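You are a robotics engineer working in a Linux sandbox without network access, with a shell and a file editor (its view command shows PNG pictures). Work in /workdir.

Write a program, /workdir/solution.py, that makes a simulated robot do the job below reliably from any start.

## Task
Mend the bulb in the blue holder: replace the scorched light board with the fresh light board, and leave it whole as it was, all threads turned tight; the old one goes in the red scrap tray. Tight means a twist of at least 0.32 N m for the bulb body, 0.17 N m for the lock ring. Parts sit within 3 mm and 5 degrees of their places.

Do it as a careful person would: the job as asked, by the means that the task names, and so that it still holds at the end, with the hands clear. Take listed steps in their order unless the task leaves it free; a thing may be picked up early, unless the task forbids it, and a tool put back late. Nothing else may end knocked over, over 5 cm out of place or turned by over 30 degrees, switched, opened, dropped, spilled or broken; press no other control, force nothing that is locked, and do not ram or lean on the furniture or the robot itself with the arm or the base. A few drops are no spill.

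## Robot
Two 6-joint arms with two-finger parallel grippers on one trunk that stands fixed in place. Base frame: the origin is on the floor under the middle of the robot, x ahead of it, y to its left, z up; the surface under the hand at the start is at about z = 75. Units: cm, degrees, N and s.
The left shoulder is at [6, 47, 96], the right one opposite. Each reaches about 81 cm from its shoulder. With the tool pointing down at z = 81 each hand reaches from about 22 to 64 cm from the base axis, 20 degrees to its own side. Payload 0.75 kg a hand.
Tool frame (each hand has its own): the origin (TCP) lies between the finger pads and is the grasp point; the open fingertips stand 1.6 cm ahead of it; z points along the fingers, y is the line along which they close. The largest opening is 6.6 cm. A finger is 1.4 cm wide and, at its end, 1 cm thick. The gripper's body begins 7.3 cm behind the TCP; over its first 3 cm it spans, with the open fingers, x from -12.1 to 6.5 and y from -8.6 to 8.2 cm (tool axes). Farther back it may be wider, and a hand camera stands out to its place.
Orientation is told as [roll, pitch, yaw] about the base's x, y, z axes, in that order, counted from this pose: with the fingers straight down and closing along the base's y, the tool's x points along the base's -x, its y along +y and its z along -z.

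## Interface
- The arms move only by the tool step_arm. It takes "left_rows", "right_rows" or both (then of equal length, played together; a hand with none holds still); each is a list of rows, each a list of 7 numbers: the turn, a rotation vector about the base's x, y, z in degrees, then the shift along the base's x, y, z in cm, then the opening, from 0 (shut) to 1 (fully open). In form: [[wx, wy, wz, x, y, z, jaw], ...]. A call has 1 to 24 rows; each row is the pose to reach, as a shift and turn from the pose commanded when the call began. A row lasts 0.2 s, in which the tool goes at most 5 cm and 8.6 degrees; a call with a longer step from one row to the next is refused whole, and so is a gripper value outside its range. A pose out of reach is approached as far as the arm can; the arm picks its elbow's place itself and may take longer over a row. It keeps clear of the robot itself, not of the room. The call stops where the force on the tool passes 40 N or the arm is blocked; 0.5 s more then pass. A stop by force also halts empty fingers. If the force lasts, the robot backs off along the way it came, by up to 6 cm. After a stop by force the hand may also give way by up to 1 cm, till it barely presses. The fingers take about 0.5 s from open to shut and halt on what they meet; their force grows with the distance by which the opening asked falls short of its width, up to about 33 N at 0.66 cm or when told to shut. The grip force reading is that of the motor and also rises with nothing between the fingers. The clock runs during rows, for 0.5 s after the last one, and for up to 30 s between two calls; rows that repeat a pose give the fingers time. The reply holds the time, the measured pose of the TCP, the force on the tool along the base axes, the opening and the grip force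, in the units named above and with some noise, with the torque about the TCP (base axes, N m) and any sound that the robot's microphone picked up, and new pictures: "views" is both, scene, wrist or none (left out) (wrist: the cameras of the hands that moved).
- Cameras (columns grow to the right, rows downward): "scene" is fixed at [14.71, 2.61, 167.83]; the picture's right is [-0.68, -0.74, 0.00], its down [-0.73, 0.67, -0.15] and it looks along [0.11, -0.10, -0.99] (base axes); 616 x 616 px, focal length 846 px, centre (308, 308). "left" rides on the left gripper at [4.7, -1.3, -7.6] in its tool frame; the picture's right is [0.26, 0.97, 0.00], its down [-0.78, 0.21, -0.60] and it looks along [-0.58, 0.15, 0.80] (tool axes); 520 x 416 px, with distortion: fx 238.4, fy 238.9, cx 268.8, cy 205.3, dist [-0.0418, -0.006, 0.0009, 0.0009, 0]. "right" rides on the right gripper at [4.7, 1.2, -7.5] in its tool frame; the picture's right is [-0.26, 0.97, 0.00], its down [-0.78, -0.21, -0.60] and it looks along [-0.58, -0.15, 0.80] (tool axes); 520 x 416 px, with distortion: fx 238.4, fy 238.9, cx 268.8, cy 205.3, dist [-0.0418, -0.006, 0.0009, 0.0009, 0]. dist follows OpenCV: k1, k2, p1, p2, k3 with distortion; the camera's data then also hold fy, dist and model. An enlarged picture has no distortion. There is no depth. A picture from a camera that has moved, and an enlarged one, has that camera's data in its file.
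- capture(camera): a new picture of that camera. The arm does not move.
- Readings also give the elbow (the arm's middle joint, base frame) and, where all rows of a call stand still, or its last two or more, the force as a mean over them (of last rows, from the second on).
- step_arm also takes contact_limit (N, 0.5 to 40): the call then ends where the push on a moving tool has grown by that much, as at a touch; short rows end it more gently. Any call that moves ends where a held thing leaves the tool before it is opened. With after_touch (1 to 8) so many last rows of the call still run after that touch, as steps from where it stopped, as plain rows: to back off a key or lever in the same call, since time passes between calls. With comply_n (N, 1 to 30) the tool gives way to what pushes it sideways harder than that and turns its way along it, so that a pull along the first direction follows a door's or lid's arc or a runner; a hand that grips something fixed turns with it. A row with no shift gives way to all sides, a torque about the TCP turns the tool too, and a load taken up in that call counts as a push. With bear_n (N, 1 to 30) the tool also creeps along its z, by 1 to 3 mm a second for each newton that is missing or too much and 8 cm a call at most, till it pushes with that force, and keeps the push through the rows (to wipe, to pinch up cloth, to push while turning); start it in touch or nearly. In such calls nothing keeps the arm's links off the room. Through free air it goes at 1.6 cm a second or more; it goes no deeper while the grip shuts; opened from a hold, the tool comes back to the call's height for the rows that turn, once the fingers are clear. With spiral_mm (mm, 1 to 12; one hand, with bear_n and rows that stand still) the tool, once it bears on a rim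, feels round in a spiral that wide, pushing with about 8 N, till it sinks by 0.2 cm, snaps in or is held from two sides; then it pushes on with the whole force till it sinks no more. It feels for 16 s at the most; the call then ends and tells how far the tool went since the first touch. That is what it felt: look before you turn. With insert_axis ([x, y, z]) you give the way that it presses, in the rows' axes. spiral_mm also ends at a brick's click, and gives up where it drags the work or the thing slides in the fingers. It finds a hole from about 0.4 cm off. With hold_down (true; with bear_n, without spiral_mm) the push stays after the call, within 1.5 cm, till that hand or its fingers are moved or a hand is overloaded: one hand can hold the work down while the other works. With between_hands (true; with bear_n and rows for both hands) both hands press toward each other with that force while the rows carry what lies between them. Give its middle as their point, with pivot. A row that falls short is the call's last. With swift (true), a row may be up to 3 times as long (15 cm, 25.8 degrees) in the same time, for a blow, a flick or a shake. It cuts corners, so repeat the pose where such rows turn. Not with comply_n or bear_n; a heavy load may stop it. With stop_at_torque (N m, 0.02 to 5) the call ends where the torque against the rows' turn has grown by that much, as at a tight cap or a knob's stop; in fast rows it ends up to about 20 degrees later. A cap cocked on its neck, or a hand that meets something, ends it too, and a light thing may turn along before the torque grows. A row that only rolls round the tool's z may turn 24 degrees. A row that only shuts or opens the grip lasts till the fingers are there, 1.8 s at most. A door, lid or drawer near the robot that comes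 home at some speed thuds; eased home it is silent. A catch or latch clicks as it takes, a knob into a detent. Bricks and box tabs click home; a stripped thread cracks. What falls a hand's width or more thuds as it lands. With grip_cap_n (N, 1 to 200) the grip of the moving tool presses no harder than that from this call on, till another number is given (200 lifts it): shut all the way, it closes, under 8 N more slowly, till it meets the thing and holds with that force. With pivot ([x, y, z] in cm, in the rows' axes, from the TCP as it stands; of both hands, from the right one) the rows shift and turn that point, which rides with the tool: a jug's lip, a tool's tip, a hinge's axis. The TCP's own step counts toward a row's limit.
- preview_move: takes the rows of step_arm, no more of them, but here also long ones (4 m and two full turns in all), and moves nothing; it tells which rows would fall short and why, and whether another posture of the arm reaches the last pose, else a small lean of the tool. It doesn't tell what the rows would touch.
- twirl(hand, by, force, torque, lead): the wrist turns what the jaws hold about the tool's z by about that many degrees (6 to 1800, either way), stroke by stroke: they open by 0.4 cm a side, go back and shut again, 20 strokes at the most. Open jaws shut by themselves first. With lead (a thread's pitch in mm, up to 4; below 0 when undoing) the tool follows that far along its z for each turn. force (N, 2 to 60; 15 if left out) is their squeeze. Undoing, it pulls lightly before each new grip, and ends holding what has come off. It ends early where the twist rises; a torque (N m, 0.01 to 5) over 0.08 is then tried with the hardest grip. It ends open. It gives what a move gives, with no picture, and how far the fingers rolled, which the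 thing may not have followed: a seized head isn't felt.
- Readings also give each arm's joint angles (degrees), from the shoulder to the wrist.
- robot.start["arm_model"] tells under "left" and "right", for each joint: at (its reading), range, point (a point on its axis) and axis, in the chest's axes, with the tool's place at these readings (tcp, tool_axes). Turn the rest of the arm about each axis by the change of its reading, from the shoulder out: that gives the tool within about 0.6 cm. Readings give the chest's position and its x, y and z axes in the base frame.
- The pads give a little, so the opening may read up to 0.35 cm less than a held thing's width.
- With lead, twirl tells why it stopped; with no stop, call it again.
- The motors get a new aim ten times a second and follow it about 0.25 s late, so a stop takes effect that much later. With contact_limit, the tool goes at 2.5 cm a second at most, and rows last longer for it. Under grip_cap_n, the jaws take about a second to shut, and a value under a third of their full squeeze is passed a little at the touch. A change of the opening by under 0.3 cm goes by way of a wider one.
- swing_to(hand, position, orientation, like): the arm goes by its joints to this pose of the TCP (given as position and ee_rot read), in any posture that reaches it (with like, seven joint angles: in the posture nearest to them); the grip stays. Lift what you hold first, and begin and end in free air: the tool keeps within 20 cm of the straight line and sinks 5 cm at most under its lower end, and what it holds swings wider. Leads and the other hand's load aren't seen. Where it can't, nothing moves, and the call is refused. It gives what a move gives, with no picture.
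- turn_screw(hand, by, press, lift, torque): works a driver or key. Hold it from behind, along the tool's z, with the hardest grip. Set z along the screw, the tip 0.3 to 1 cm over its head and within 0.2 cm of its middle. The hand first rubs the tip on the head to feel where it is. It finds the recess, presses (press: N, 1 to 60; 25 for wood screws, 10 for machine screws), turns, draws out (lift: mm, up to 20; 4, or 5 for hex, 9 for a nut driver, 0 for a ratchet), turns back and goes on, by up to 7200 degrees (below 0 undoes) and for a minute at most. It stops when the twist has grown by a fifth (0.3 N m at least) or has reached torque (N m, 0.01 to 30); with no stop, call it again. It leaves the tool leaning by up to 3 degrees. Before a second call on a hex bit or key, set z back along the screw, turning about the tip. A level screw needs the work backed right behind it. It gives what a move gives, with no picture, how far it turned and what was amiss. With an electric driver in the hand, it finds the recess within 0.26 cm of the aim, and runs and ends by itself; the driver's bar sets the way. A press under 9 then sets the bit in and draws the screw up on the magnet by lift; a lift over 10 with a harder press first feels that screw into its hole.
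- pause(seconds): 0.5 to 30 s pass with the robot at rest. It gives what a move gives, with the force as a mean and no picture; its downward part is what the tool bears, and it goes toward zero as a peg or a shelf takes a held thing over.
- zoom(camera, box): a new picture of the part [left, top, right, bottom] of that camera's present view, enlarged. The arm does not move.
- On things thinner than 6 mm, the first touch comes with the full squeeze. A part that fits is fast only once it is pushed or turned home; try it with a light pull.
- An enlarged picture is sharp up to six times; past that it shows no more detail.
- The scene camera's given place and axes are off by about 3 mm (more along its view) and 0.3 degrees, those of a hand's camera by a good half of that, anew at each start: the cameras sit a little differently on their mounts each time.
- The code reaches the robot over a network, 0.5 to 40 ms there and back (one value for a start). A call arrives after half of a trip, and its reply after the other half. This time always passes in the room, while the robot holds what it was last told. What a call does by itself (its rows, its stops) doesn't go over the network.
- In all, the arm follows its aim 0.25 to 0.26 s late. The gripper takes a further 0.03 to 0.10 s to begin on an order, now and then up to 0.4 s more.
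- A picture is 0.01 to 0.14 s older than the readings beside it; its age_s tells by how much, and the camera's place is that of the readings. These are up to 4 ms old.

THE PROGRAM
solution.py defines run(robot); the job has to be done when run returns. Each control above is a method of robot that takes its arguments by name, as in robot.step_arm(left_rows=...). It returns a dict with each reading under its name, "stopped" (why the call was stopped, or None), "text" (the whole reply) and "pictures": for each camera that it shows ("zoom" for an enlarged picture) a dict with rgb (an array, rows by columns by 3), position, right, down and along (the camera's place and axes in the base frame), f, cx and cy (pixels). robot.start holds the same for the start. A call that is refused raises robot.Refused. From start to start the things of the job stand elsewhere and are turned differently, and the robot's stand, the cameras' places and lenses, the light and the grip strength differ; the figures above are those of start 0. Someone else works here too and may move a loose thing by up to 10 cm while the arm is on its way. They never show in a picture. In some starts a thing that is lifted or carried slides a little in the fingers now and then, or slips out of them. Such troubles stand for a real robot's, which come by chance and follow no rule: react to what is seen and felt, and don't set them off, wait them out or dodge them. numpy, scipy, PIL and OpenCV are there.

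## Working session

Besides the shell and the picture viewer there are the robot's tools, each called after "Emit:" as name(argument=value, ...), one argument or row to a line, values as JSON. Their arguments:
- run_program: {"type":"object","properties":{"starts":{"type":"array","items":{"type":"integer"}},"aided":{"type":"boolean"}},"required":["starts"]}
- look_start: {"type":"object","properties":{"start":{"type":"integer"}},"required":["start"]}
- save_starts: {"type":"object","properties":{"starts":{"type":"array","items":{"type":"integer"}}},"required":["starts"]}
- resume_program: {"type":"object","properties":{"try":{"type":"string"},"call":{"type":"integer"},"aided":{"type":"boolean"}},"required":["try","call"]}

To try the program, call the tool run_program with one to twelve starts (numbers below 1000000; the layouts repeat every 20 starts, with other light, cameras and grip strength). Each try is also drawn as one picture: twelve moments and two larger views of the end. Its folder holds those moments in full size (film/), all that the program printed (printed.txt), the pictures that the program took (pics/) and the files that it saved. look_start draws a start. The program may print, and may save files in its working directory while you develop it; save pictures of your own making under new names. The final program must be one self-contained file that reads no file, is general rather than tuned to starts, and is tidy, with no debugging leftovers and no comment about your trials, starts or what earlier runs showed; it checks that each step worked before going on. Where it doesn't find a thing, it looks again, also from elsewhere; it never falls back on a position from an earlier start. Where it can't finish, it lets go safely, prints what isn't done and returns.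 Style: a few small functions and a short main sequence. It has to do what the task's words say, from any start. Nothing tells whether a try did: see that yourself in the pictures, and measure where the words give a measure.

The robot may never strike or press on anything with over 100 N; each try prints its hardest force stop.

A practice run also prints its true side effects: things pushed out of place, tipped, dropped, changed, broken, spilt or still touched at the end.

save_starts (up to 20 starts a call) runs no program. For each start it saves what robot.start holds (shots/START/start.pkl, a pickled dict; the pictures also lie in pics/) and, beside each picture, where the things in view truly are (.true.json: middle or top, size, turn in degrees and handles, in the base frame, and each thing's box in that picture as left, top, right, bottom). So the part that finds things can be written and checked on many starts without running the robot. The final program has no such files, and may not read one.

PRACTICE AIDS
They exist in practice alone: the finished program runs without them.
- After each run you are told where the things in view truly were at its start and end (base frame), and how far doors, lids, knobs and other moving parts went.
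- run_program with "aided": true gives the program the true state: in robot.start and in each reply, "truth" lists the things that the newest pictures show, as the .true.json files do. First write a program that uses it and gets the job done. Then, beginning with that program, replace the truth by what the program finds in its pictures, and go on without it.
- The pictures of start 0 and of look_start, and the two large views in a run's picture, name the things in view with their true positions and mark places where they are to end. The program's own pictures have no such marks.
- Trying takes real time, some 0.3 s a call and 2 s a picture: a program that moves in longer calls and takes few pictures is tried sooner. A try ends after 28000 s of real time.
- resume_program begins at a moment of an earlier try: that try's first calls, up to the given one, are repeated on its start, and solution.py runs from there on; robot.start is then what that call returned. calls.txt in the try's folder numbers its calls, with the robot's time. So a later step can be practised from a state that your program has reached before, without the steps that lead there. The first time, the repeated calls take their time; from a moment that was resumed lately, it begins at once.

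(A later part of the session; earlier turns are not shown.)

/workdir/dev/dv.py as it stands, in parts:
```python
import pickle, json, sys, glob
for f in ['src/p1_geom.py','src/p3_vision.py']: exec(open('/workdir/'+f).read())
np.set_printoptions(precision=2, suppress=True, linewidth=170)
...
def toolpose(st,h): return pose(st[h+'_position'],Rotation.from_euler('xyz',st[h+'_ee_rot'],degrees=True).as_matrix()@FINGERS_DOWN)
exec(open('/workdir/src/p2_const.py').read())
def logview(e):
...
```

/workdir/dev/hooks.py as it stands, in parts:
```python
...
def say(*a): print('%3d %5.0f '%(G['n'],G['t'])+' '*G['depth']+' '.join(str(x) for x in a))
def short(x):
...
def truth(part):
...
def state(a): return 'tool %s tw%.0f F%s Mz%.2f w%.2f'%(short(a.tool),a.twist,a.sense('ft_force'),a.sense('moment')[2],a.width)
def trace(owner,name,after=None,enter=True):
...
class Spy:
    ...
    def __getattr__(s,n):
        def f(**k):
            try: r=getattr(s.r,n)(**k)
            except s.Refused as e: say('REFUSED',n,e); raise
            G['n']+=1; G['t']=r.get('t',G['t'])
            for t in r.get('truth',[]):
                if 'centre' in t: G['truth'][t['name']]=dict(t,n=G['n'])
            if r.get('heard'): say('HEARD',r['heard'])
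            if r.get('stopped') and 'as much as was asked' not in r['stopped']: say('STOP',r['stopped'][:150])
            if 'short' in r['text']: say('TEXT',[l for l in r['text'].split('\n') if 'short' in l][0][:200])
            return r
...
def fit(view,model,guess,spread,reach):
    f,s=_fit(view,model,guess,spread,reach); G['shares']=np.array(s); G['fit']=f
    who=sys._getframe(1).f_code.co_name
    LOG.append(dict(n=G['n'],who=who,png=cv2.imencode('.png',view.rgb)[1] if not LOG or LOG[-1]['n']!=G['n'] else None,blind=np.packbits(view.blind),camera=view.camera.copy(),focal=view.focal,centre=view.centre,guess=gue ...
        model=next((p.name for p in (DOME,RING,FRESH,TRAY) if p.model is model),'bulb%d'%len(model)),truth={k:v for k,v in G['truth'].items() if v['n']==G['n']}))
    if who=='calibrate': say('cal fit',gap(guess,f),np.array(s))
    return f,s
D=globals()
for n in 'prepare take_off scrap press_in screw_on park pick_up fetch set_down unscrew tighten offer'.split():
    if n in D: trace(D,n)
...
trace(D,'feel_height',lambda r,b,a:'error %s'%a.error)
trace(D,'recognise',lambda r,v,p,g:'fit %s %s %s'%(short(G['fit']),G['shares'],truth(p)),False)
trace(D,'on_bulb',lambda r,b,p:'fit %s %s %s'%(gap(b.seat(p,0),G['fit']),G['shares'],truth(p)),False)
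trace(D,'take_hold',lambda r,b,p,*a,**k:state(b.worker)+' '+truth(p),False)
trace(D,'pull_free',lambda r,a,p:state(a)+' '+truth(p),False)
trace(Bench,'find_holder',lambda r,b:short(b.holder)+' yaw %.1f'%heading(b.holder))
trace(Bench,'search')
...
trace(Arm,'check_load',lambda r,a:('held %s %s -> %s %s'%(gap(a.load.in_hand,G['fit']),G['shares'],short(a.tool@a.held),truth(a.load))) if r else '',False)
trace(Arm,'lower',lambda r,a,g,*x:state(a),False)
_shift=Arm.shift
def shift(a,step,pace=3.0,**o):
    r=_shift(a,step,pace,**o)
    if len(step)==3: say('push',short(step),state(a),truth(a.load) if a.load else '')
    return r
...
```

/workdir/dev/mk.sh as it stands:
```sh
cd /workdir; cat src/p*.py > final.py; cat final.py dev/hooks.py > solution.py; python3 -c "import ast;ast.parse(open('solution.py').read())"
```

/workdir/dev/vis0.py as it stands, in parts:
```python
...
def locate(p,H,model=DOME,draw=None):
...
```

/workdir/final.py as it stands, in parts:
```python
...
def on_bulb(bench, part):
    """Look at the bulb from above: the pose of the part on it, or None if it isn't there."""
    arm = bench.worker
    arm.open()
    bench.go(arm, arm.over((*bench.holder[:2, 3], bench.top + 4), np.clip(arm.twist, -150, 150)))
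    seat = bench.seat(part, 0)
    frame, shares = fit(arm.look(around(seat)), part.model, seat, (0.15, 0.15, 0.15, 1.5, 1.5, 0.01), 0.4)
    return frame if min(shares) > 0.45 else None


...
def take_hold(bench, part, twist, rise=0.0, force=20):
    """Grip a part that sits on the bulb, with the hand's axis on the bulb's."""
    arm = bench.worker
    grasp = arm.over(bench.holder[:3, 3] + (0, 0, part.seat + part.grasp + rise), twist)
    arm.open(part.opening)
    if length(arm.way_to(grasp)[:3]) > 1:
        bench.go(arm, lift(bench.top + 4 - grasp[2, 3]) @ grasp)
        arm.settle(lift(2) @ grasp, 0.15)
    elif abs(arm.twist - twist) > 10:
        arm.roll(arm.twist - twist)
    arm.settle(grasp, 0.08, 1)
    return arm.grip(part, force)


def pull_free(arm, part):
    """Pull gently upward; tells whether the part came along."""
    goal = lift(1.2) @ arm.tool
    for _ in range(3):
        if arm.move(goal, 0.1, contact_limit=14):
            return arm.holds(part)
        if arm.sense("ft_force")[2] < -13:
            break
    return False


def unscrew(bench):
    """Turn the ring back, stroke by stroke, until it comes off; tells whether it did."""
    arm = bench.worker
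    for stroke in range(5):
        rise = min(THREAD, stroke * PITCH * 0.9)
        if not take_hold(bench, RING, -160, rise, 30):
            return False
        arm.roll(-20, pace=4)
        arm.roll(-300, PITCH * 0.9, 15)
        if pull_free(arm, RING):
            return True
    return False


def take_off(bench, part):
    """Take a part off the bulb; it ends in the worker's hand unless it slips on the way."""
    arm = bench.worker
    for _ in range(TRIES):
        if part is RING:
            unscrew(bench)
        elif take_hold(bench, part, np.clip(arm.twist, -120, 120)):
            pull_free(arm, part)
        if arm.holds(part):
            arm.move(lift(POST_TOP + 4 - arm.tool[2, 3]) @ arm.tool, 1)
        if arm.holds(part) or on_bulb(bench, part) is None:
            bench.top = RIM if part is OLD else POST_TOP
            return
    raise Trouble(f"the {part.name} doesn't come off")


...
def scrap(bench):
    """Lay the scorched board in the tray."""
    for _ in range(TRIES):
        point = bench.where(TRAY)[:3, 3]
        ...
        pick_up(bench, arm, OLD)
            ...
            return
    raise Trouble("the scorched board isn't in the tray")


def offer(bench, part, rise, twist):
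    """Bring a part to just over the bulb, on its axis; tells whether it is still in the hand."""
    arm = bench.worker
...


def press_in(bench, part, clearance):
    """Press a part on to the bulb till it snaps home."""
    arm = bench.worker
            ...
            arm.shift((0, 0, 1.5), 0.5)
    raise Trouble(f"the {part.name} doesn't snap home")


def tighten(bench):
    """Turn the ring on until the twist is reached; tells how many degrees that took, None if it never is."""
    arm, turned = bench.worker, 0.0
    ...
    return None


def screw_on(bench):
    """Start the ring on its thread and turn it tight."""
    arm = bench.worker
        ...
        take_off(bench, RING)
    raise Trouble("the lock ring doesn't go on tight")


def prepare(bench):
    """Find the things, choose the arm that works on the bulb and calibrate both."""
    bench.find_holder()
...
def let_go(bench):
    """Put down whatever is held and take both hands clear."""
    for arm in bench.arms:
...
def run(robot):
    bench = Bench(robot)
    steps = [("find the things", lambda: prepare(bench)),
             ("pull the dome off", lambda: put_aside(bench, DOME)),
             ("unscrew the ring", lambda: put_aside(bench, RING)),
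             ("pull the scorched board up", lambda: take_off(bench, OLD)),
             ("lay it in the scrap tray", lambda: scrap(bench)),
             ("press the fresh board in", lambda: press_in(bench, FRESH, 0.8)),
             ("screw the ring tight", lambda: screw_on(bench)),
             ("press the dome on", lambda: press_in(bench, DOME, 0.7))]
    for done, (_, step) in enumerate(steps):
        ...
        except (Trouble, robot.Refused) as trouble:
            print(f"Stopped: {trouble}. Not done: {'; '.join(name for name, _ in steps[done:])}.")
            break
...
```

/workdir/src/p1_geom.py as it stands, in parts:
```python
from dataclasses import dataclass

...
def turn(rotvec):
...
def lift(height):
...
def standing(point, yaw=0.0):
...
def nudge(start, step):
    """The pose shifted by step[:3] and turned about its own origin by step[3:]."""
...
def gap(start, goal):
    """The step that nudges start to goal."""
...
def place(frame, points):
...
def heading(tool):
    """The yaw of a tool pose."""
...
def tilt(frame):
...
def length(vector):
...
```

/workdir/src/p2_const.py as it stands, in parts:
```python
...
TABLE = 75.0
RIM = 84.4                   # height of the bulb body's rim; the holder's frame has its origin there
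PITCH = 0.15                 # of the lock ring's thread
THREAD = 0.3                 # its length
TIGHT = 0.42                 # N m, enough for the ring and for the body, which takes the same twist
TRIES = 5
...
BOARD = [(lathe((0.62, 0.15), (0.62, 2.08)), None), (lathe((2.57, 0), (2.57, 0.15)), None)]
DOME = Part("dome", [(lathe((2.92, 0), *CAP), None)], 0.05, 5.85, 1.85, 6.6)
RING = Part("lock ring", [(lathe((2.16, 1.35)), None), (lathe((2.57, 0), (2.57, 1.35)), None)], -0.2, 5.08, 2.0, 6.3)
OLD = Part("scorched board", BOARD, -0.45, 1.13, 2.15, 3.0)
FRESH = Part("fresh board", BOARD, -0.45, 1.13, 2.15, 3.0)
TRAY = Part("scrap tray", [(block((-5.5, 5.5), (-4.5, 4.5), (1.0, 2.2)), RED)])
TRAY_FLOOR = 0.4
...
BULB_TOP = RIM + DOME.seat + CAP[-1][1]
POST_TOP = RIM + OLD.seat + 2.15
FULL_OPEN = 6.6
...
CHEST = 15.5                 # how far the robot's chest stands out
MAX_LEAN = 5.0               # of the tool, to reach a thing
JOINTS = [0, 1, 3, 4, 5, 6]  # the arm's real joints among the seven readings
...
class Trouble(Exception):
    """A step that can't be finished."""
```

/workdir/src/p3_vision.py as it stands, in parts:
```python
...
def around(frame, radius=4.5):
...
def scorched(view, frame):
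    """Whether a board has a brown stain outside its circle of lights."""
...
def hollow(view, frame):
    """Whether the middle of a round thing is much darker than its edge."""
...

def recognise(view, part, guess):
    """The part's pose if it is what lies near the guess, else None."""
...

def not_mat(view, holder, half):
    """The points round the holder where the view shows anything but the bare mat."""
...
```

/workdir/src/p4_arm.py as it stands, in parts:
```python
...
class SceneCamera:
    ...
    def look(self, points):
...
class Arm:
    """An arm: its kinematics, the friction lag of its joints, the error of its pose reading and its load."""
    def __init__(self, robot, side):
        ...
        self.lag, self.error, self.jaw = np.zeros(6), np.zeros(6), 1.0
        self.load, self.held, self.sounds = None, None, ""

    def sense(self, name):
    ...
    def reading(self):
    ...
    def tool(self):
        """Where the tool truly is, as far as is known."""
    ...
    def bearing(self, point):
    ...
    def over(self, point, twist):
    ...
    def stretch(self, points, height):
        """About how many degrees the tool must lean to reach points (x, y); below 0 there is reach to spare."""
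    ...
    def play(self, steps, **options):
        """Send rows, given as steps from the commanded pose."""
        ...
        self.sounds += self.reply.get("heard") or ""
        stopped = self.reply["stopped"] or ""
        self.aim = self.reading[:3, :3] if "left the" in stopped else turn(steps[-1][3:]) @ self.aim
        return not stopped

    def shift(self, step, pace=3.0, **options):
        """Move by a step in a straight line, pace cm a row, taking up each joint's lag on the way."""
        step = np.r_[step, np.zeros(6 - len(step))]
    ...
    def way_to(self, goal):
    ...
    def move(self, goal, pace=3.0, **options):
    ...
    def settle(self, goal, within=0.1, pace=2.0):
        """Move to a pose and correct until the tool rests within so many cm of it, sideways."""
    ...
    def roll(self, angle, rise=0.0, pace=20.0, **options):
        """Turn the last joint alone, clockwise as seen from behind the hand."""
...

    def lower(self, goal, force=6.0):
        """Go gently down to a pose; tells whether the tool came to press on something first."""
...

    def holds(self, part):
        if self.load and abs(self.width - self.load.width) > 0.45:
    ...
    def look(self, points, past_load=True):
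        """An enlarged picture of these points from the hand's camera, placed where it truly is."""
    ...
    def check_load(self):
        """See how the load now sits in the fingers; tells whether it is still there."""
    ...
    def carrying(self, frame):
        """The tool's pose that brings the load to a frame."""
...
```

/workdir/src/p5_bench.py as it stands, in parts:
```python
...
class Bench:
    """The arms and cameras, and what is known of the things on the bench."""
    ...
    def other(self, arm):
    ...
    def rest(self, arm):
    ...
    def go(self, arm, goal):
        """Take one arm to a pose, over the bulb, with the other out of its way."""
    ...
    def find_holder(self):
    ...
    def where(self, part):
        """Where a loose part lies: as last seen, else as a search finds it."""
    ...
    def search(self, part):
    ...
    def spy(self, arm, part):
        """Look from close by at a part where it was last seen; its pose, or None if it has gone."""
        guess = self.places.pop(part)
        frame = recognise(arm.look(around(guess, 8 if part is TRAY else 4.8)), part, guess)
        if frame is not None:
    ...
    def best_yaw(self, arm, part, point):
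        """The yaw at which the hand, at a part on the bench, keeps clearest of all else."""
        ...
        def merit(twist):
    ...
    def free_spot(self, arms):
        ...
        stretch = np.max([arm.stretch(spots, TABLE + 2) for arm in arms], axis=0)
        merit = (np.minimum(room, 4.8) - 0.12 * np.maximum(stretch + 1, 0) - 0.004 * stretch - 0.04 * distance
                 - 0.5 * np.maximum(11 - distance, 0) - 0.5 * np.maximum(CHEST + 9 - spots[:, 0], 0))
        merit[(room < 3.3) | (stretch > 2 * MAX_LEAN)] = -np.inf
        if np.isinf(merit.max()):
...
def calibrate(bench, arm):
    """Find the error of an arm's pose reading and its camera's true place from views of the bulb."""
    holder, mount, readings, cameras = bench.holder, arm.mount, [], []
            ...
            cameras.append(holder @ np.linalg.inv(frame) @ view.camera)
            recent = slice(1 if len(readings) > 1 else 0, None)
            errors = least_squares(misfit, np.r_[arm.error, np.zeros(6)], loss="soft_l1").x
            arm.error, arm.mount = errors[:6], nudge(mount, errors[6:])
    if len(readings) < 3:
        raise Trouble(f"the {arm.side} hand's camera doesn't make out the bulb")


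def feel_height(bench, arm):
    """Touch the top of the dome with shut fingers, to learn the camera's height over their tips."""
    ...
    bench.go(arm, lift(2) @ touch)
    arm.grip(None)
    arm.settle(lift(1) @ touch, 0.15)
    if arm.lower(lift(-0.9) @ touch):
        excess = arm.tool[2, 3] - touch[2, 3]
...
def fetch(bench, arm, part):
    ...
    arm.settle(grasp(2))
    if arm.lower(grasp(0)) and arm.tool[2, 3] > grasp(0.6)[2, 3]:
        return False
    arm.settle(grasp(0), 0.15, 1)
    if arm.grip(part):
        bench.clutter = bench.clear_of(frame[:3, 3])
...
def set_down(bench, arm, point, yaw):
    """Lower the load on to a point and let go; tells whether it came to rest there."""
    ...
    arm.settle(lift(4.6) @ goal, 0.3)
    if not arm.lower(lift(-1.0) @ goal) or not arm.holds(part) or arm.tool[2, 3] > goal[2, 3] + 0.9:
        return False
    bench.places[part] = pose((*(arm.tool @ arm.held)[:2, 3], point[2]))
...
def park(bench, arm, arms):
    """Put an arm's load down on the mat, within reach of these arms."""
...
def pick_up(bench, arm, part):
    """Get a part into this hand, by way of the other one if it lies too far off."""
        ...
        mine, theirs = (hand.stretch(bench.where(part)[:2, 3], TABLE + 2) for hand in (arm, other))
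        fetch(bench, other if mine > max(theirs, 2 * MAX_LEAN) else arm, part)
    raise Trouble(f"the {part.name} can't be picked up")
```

```bash
cd /workdir; grep -rhoE "stopped in row[^\"']{0,260}" runs/*/printed.txt | sed -E 's/[0-9]+(\.[0-9]+)?/N/g' | sort | uniq -c | sort -rn | head; grep -rh -i "asked" runs/0*/printed.txt | head -3 | cut -c1-400
```

```text
      2 stopped in row N (right hand): the force on the tool changed by as much as was asked; the  
      1 stopped in row N (right hand): the held thing left the tool; the commanded pose is now the measured one {}
      1 stopped in row N (right hand): the held thing left the tool; the commanded pose is now the measured one
      1 stopped in row N (right hand): the force on the tool changed by as much as was asked; the commanded pose now lies on the row
down right t 21.7 p [26.06, -10.39, 77.28] r [3.0, 4.9, -2.1] F [1.4, 1.4, 1.0] M [-0.1, -0.09, 0.04] w 5.85 12.6 stop stopped in row 8 (right hand): the force on the tool changed by as much as was asked; the commanded pose now lies on the row's line, as far along as the tool got {}
down t 26.4 p [ 26.97 -12.04  76.72] r [0.08 0.13] -0.2 F [0.1, 0.3, 0.8] M [0.01, -0.14, 0.03] w 5.86 13.1 stopped in row 8 (right hand): the force on the tool changed by as much as was asked; the  
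down t 124.8 p [ 26.46 -21.12  77.14] r [-0.17  0.37] -0.4 F [0.3, -0.1, 1.0] M [0.2, -0.18, -0.03] w 5.12 22.8 stopped in row 6 (right hand): the force on the tool changed by as much as was asked; the  
```

```bash
cd /workdir; python3 - <<'E'
import re
def sub(path, a, b):
    s=open(path).read(); assert s.count(a)==1,(path,a,s.count(a)); open(path,'w').write(s.replace(a,b))
sub('src/p1_geom.py','from dataclasses','import re\nfrom dataclasses')
sub('src/p2_const.py','MAX_LEAN = 5.0               # of the tool, to reach a thing','MAX_LEAN = 9.0               # of the tool, to reach a thing')
s=open('src/p3_vision.py').read()
a=s.index('def recognise'); b=s.index('def not_mat')
s=s[:a]+'''def locate(view, part, guess):
    """The pose of a thing of the part's shape that lies near the guess, else None."""
    spread = (1, 1, 0.25, 1, 1, 15 if part is TRAY else 0.01)
    frame, shares = fit(view, part.model, guess, spread, 1.5)
    return frame if shares[-1] > 0.5 and abs(frame[2, 3] - guess[2, 3]) < 1.0 else None


def recognise(view, part, guess):
    """The part's pose if it is what lies near the guess, else None."""
    frame = locate(view, part, guess)
    if frame is None or part is TRAY:
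        return frame
    if hollow(view, frame) != (part is RING) or part.model is BOARD and scorched(view, frame) != (part is OLD):
        return None
    return frame


'''+s[b:]
open('src/p3_vision.py','w').write(s)

sub('src/p4_arm.py','''        stopped = self.reply["stopped"] or ""
        self.aim = self.reading[:3, :3] if "left the" in stopped else turn(steps[-1][3:]) @ self.aim
        return not stopped
''','''        stopped = self.reply["stopped"] or ""
        row = re.search(r"row (\\d+)", stopped)
        last = steps[min(int(row[1]), len(steps)) - 1 if row else -1]
        self.aim = self.reading[:3, :3] if "measured" in stopped else turn(last[3:]) @ self.aim
        return not stopped
''')
s=open('src/p4_arm.py').read()
a=s.index('    def lower'); b=s.index('    def holds')
s=s[:a]+'''    def creep(self, height, force=12.0, step=0.2):
        """Go up or down to a height in short steps; tells whether the tool got there without meeting that force."""
        way = np.sign(height - self.tool[2, 3])
        for _ in range(int(abs(height - self.tool[2, 3]) / step) + 8):
            left = (height - self.tool[2, 3]) * way
            if left < 0.07:
                return True
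            if not self.shift((0, 0, way * min(left, step))) or -way * self.sense("ft_force")[2] > force:
                break
        return False

    def lower(self, goal, gently=0.8):
        """Go down to a pose, the last of the way gently; tells whether the tool got there without pressing."""
        self.move(lift(gently) @ goal, 0.4, contact_limit=22)
        return self.creep(goal[2, 3])

    def open(self, width=FULL_OPEN):
        self.jaw, self.load = width / FULL_OPEN, None
        if abs(self.width - width) > 0.15:
            self.play([np.zeros(6)] * 2)

    def grip(self, part, point, force=20):
        """Shut the fingers on a part that stands at this point; tells whether they hold it."""
        self.jaw, self.load = 0.0, part
        self.play([np.zeros(6)] * 2, grip_cap_n=force)
        offset = gap(part.in_hand, np.linalg.inv(self.tool) @ standing(point, heading(self.tool)))
        self.held = nudge(part.in_hand, offset * (1, 0, 1, 0, 1, 0))
        return self.holds(part)

'''+s[b:]
open('src/p4_arm.py','w').write(s)

p='src/p5_bench.py'
sub(p,'frame = recognise(arm.look(around(guess, 8 if part is TRAY else 4.8)), part, guess)','frame = locate(arm.look(around(guess, 8 if part is TRAY else 4.8)), part, guess)')
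sub(p,'''        merit = (np.minimum(room, 4.8) - 0.12 * np.maximum(stretch + 1, 0) - 0.004 * stretch - 0.04 * distance
                 - 0.5 * np.maximum(11 - distance, 0) - 0.5 * np.maximum(CHEST + 9 - spots[:, 0], 0))
        merit[(room < 3.3) | (stretch > 2 * MAX_LEAN)] = -np.inf''','''        merit = (np.minimum(room, 4.3) - 0.12 * np.maximum(stretch + 4, 0) - 0.01 * stretch - 0.04 * distance
                 - 0.5 * np.maximum(11 - distance, 0) - 0.5 * np.maximum(CHEST + 9 - spots[:, 0], 0))
        merit[(room < 3.3) | (stretch > MAX_LEAN)] = -np.inf''')
sub(p,'''            recent = slice(1 if len(readings) > 1 else 0, None)
''','')
sub(p,'''    if len(readings) < 3:
        raise Trouble(f"the {arm.side} hand's camera doesn't make out the bulb")
''','''    return len(readings) >= 3
''')
sub(p,'''"""Find the error of an arm's pose reading and its camera's true place from views of the bulb."""''','''"""Find the error of an arm's pose reading and its camera's true place; tells whether it saw the bulb enough."""''')
sub(p,'''    arm.grip(None)
    arm.settle(lift(1) @ touch, 0.15)
    if arm.lower(lift(-0.9) @ touch):''','''    arm.open(0)
    arm.settle(lift(0.9) @ touch, 0.15)
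    if not arm.creep(touch[2, 3] - 0.9, 10, 0.15):''')
sub(p,'''    if arm.lower(grasp(0)) and arm.tool[2, 3] > grasp(0.6)[2, 3]:
        return False
    arm.settle(grasp(0), 0.15, 1)
    if arm.grip(part):''','''    if not arm.lower(grasp(0), 0.3) and arm.tool[2, 3] > grasp(0.6)[2, 3]:
        return False
    if arm.grip(part, frame[:3, 3]):''')
sub(p,'''    if not arm.lower(lift(-1.0) @ goal) or not arm.holds(part) or arm.tool[2, 3] > goal[2, 3] + 0.9:
        return False''','''    arm.lower(lift(-0.6) @ goal, 1.2)
    if not arm.holds(part) or arm.tool[2, 3] > goal[2, 3] + 0.9:
        return False''')
sub(p,'mine > max(theirs, 2 * MAX_LEAN)','mine > max(theirs, MAX_LEAN)')
E
cat > src/p6_job.py <<'E'


# ---------------------------------------------------------------- working on the bulb

def on_bulb(bench, arm, part):
    """Look at the bulb from above: the pose of the part on it, or None if it isn't there."""
    arm.open()
    bench.go(arm, arm.over((*bench.holder[:2, 3], bench.top + 4), np.clip(arm.twist, -150, 150)))
    seat = bench.seat(part, 0)
    frame, shares = fit(arm.look(around(seat)), part.model, seat, (0.15, 0.15, 0.15, 1.5, 1.5, 0.01), 0.4)
    return frame if min(shares) > 0.45 else None


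def seated(bench, part):
    frame = on_bulb(bench, bench.worker, part)
    return frame is not None and length(gap(bench.seat(part, 0), frame)[:3]) < 0.25 and tilt(frame) < 4


def take_hold(bench, arm, part, twist, rise=0.0, force=20):
    """Grip a part that sits on the bulb, with the hand's axis on the bulb's."""
    point = bench.seat(part, 0, rise)[:3, 3]
    grasp = arm.over(point + (0, 0, part.grasp), twist)
    arm.open(part.opening)
    if length(arm.way_to(grasp)[:3]) > 1:
        bench.go(arm, lift(bench.top + 4 - grasp[2, 3]) @ grasp)
        arm.settle(lift(2) @ grasp, 0.15)
    elif abs(arm.twist - twist) > 10:
        arm.roll(arm.twist - twist)
    arm.settle(grasp, 0.08, 1)
    return arm.grip(part, point, force)


def pull_free(arm, part, force):
    """Pull gently upward; tells whether the part came along."""
    return arm.creep(arm.tool[2, 3] + 0.7, force, 0.15) and arm.holds(part)


def unscrew(bench, arm):
    """Turn the ring back, stroke by stroke, until it comes off; tells whether it did."""
    for stroke in range(6):
        if not take_hold(bench, arm, RING, -160, min(THREAD, stroke * PITCH * 0.9), 30):
            return False
        arm.roll(-20, pace=4)
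        arm.roll(-300, PITCH * 0.8, 15)
        if (stroke + 1) * PITCH * 320 / 360 > THREAD and pull_free(arm, RING, 10):
            return True
    return False


def take_off(bench, arm, part):
    """Take a part off the bulb; it ends in the hand unless it slips on the way."""
    for _ in range(TRIES):
        if unscrew(bench, arm) if part is RING else take_hold(bench, arm, part, 0) and pull_free(arm, part, 25):
            arm.move(lift(POST_TOP + 4 - arm.tool[2, 3]) @ arm.tool, 1)
        else:
            arm.open(part.opening)
        if arm.holds(part) or on_bulb(bench, arm, part) is None:
            bench.top = RIM if part is OLD else POST_TOP
            return
    raise Trouble(f"the {part.name} doesn't come off")


def put_aside(bench, part):
    take_off(bench, bench.worker, part)
    if bench.worker.holds(part):
        park(bench, bench.worker, [bench.worker])


def pull_board(bench):
    """Take the scorched board off, if that can be with a hand that also reaches the tray."""
    def strain(arm):
        return max(arm.stretch(frame[:2, 3], frame[2, 3] + 3) for frame in (bench.holder, bench.where(TRAY)))

    able = [arm for arm in (bench.worker, bench.other(bench.worker)) if arm.calibrated and strain(arm) < MAX_LEAN]
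    take_off(bench, min(able, key=lambda arm: max(strain(arm), 0), default=bench.worker), OLD)


def in_tray(bench):
    offset = place(np.linalg.inv(bench.where(TRAY)), bench.where(OLD)[:3, 3])
    return abs(offset[0]) < 3 and abs(offset[1]) < 2


def scrap(bench):
    """Lay the scorched board in the tray."""
    for _ in range(TRIES):
        if not any(arm.holds(OLD) for arm in bench.arms) and in_tray(bench):
            return
        point = bench.where(TRAY)[:3, 3]
        arm = min(bench.arms, key=lambda hand: max(hand.stretch(point, TABLE + 3), MAX_LEAN) - hand.holds(OLD))
        pick_up(bench, arm, OLD)
        yaw = bench.best_yaw(arm, OLD, point)
        bench.go(arm, arm.carrying(standing(point + (0, 0, 10), yaw)))
        tray = bench.spy(arm, TRAY)
        if tray is not None and set_down(bench, arm, (*tray[:2, 3], TABLE + TRAY_FLOOR), yaw):
            bench.spy(arm, OLD)
    raise Trouble("the scorched board isn't in the tray")


def offer(bench, part, rise, twist):
    """Bring a part to just over the bulb, on its axis; tells whether it is still in the hand."""
    arm = bench.worker
    pick_up(bench, arm, part)
    yaw = arm.bearing(bench.holder[:3, 3]) + twist
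    bench.go(arm, arm.carrying(bench.seat(part, yaw, bench.top + 1.7 - RIM - part.seat)))
    for height in (rise + 1.2, rise):
        if not arm.check_load():
            return False
        arm.settle(arm.carrying(bench.seat(part, yaw, height)), 0.06 if height == rise else 0.15, 1)
    return arm.holds(part)


def press_in(bench, part, clearance):
    """Press a part on to the bulb till it snaps home."""
    arm = bench.worker
    for _ in range(TRIES):
        if not offer(bench, part, clearance, 0):
            continue
        arm.sounds = ""
        arm.creep(arm.tool[2, 3] - clearance - 0.4, 16, 0.15)
        if "snap" in arm.sounds:
            bench.top = BULB_TOP if part is DOME else POST_TOP
            if seated(bench, part):
                return
        elif arm.holds(part):
            arm.shift((0, 0, 1.5), 0.5)
    raise Trouble(f"the {part.name} doesn't snap home")


def tighten(bench):
    """Turn the ring on until the twist is reached; tells how many degrees that took, None if it never is."""
    arm, turned = bench.worker, 0.0
    for _ in range(4):
        if not take_hold(bench, arm, RING, 160, max(0.0, THREAD - PITCH * turned / 360), 200):
            return None
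        arm.shift((0, 0, -0.08))
        start = arm.twist
        arm.roll(10, pace=5)
        drag = np.clip(arm.sense("moment")[2], 0, 0.15)
        arm.roll(arm.twist + 130, -PITCH * 0.8, 12, stop_at_torque=0.15)
        while arm.twist > -165 and arm.sense("moment")[2] > drag + 0.06:
            arm.roll(3)
            if arm.sense("moment")[2] > drag + TIGHT:
                return turned + start - arm.twist
        turned += start - arm.twist
    return None


def screw_on(bench):
    """Start the ring on its thread and turn it tight."""
    arm = bench.worker
    for _ in range(TRIES):
        if not offer(bench, RING, THREAD + 0.5, 150):
            continue
        arm.creep(arm.tool[2, 3] - 0.9, 8, 0.15)
        arm.roll(30, -0.05, 6)
        turned = tighten(bench)
        if turned is not None and seated(bench, RING):
            return
        take_off(bench, arm, RING)
    raise Trouble("the lock ring doesn't go on tight")


def prepare(bench):
    """Find the things, choose the arm that works on the bulb and calibrate both."""
    bench.find_holder()
    fresh = bench.where(FRESH)
    bench.where(TRAY)
    for arm in bench.arms:
        arm.calibrated = calibrate(bench, arm)
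    bench.worker = min(bench.arms, key=lambda arm: max(arm.stretch(bench.holder[:2, 3], RIM + 4), -3)
                       + 0.5 * (arm.stretch(fresh[:2, 3], TABLE + 2) > 0))
    if not (bench.worker.calibrated or calibrate(bench, bench.worker)):
        raise Trouble("the hand's camera doesn't make out the bulb")
    feel_height(bench, bench.worker)


def let_go(bench):
    """Put down whatever is held and take both hands clear."""
    for arm in bench.arms:
        if arm.load:
            arm.open()
        bench.rest(arm)


def run(robot):
    bench = Bench(robot)
    steps = [("find the things", lambda: prepare(bench)),
             ("pull the dome off", lambda: put_aside(bench, DOME)),
             ("unscrew the ring", lambda: put_aside(bench, RING)),
             ("pull the scorched board up", lambda: pull_board(bench)),
             ("lay it in the scrap tray", lambda: scrap(bench)),
             ("press the fresh board in", lambda: press_in(bench, FRESH, 0.8)),
             ("screw the ring tight", lambda: screw_on(bench)),
             ("press the dome on", lambda: press_in(bench, DOME, 0.7))]
    for done, (_, step) in enumerate(steps):
        try:
            step()
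        except (Trouble, robot.Refused) as trouble:
            print(f"Stopped: {trouble}. Not done: {'; '.join(name for name, _ in steps[done:])}.")
            break
    let_go(bench)
E
python3 - <<'E'
def sub(path, a, b):
    s=open(path).read(); assert s.count(a)==1,(path,a,s.count(a)); open(path,'w').write(s.replace(a,b))
sub('/workdir/src/p4_arm.py','self.load, self.held, self.sounds = None, None, ""','self.load, self.held, self.sounds, self.calibrated = None, None, "", False')
h='/workdir/dev/hooks.py'
sub(h,"trace(D,'recognise',lambda r,v,p,g:'fit %s %s %s'%(short(G['fit']),G['shares'],truth(p)),False)","trace(D,'locate',lambda r,v,p,g:'%s %s %s'%('' if r is not None else short(G['fit']),G['shares'],truth(p)),False)")
sub(h,"lambda r,b,p:'fit %s %s %s'%(gap(b.seat(p,0)","lambda r,b,a,p:'fit %s %s %s'%(gap(b.seat(p,0)")
sub(h,"lambda r,b,p,*a,**k:state(b.worker)+' '+truth(p)","lambda r,b,a,p,*x,**k:state(a)+' '+truth(p)")
sub(h,"trace(D,'pull_free',lambda r,a,p:state(a)+' '+truth(p),False)\n","")
sub(h,"trace(Arm,'lower',lambda r,a,g,*x:state(a),False)","""_creep=Arm.creep
def creep(a,*x):
    G['steps']=[]; r=_creep(a,*x); say('creep',short(x),r,' '.join(G['steps']),'|',state(a),truth(a.load) if a.load else ''); return r
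Arm.creep=creep""")
sub(h,"if len(step)==3: say('push',short(step),state(a),truth(a.load) if a.load else '')","if len(step)==3: G.setdefault('steps',[]).append('%.2f:%.0f'%(a.tool[2,3]%10,a.sense('ft_force')[2]))")
sub(h,"if r.get('stopped') and 'as much as was asked' not in r['stopped']: say('STOP',r['stopped'][:150])","if r.get('stopped'): say('STOP',r['stopped'][:95])")
sub(h,"    if who=='calibrate': say('cal fit',gap(guess,f),np.array(s))","    if who=='calibrate' and min(s)<.7: say('cal fit',gap(guess,f),np.array(s))")
sub(h,"'prepare take_off scrap press_in screw_on park pick_up fetch set_down unscrew tighten offer'","'take_off scrap press_in screw_on park fetch set_down tighten'")
E
sh dev/mk.sh
```

```text
(no output)
```

Emit:
run_program(
  starts=[0],
  aided=true,
)

```text
start 0: the program ran to its end; ended at 895 s after 701 calls; force stops 12, the hardest at 60 N; side effects: none; picture: runs/019_start0/film.png
truly, at the start (base frame, cm): bulb body middle [36.0, -4.5, 80.8], turned -90.0 degrees; fresh light board middle [33.1, -18.3, 76.1], turned 46.0 degrees; milky dome middle [36.0, -4.5, 86.6], turned -90.0 degrees; red scrap tray top [39.3, 11.3, 75.4], turned -108.0 degrees; red scrap tray middle [39.3, 11.3, 76.1], turned -108.0 degrees; spring stand iron plug middle [53.7, -14.0, 80.1], turned 90.0 degrees; iron strip switch middle [53.6, -2.5, 78.1], turned to -12.0 degrees (shut -12.0, open 12.0); short stand iron plug middle [53.7, -8.0, 80.1], turned 90.0 degrees; empty bulb housing middle [60.1, 22.8, 76.9], turned 71.0 degrees; worn green sponge middle [66.8, 3.8, 78.0]; spring stand iron cord middle [67.1, -4.8, 78.0]; teal sponge middle [69.7, 11.4, 78.3]; short stand iron cord middle [68.1, -6.3, 77.1]; bottle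 cap middle [76.6, 10.8, 91.3], turned -90.0 degrees; spare led board middle [72.0, -0.1, 79.3], turned -93.0 degrees; flux brush middle [69.1, -8.9, 77.0], turned -85.0 degrees
truly, at the end (base frame, cm): bulb body middle [36.0, -4.5, 80.8], turned -90.0 degrees; fresh light board middle [36.0, -4.5, 85.0], turned 102.0 degrees; lock ring middle [36.0, -4.5, 85.2], turned -174.0 degrees; milky dome middle [28.2, -13.1, 77.1], turned 124.0 degrees; scorched light board middle [39.1, 11.2, 76.5], turned -45.0 degrees; red scrap tray top [39.3, 10.9, 75.4], turned -108.0 degrees; red probe lead middle [55.5, 56.2, 75.3]; red scrap tray middle [39.3, 10.9, 76.1], turned -108.0 degrees; spring stand iron plug middle [53.7, -14.0, 80.1], turned 90.0 degrees
truly, parts that move: iron strip switch turns from -12 (shut) to 12 (open) degrees: -12 at the start, -12 to -12 on the way, -12 at the end
tw-157 F[-2.2 -3.6  1.7] Mz0.07 w5.06 TRUE [36.  -4.5 84.3] t0 y-88.0 (0)
682   864   roll -20 tool [36.24 -5.14 86.42] t0.4 tw-137 F[-4.6 -4.7  0.7] Mz-0.05 w5.06 aimtilt 1.4 TRUE [36.  -4.5 84.3] t0 y-68.0 (0) -90.0
683   868   roll -300 tool [36.07 -5.16 86.4 ] t1.0 tw162 F[-2.4 -3.   5.3] Mz-0.06 w5.02 aimtilt 0.3 TRUE [36.  -4.5 84.4] t0 y-131.0 (0) -90.0
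689   877   < take_hold  right = True tool [36.21 -5.22 86.5 ] t0.2 tw-157 F[ 0.4 -1.2  2.6] Mz0.01 w5.06 TRUE [36.  -4.5 84.4] t0 y-132.0 (0)
690   878   roll -20 tool [36.25 -5.22 86.55] t0.6 tw-137 F[-4.4 -4.9  0.2] Mz-0.06 w5.06 aimtilt 1.5 TRUE [36.  -4.5 84.4] t0 y-112.0 (0) -90.0
691   883   roll -300 tool [36.1  -5.13 86.6 ] t0.9 tw162 F[-2.4 -2.2  5.4] Mz-0.05 w5.06 aimtilt 0.7 TRUE [36.  -4.5 84.5] t2 y-173.0 (0) -90.0
697   887   creep [87.30 10 0.15] True 6.62:-4 6.71:-4 6.98:-2 7.13:-2 7.23:-4 7.26:-4 | tool [36.16 -5.21 87.26] t0.9 tw162 F[ 0.9  1.5 -4.2] Mz-0.04 w5.06 TRUE [36.1 -4.5 85.2] t2 y-173.0 (0)
Stopped: the lock ring doesn't go on tight. Not done: screw the ring tight; press the dome on.
701   895 END
```

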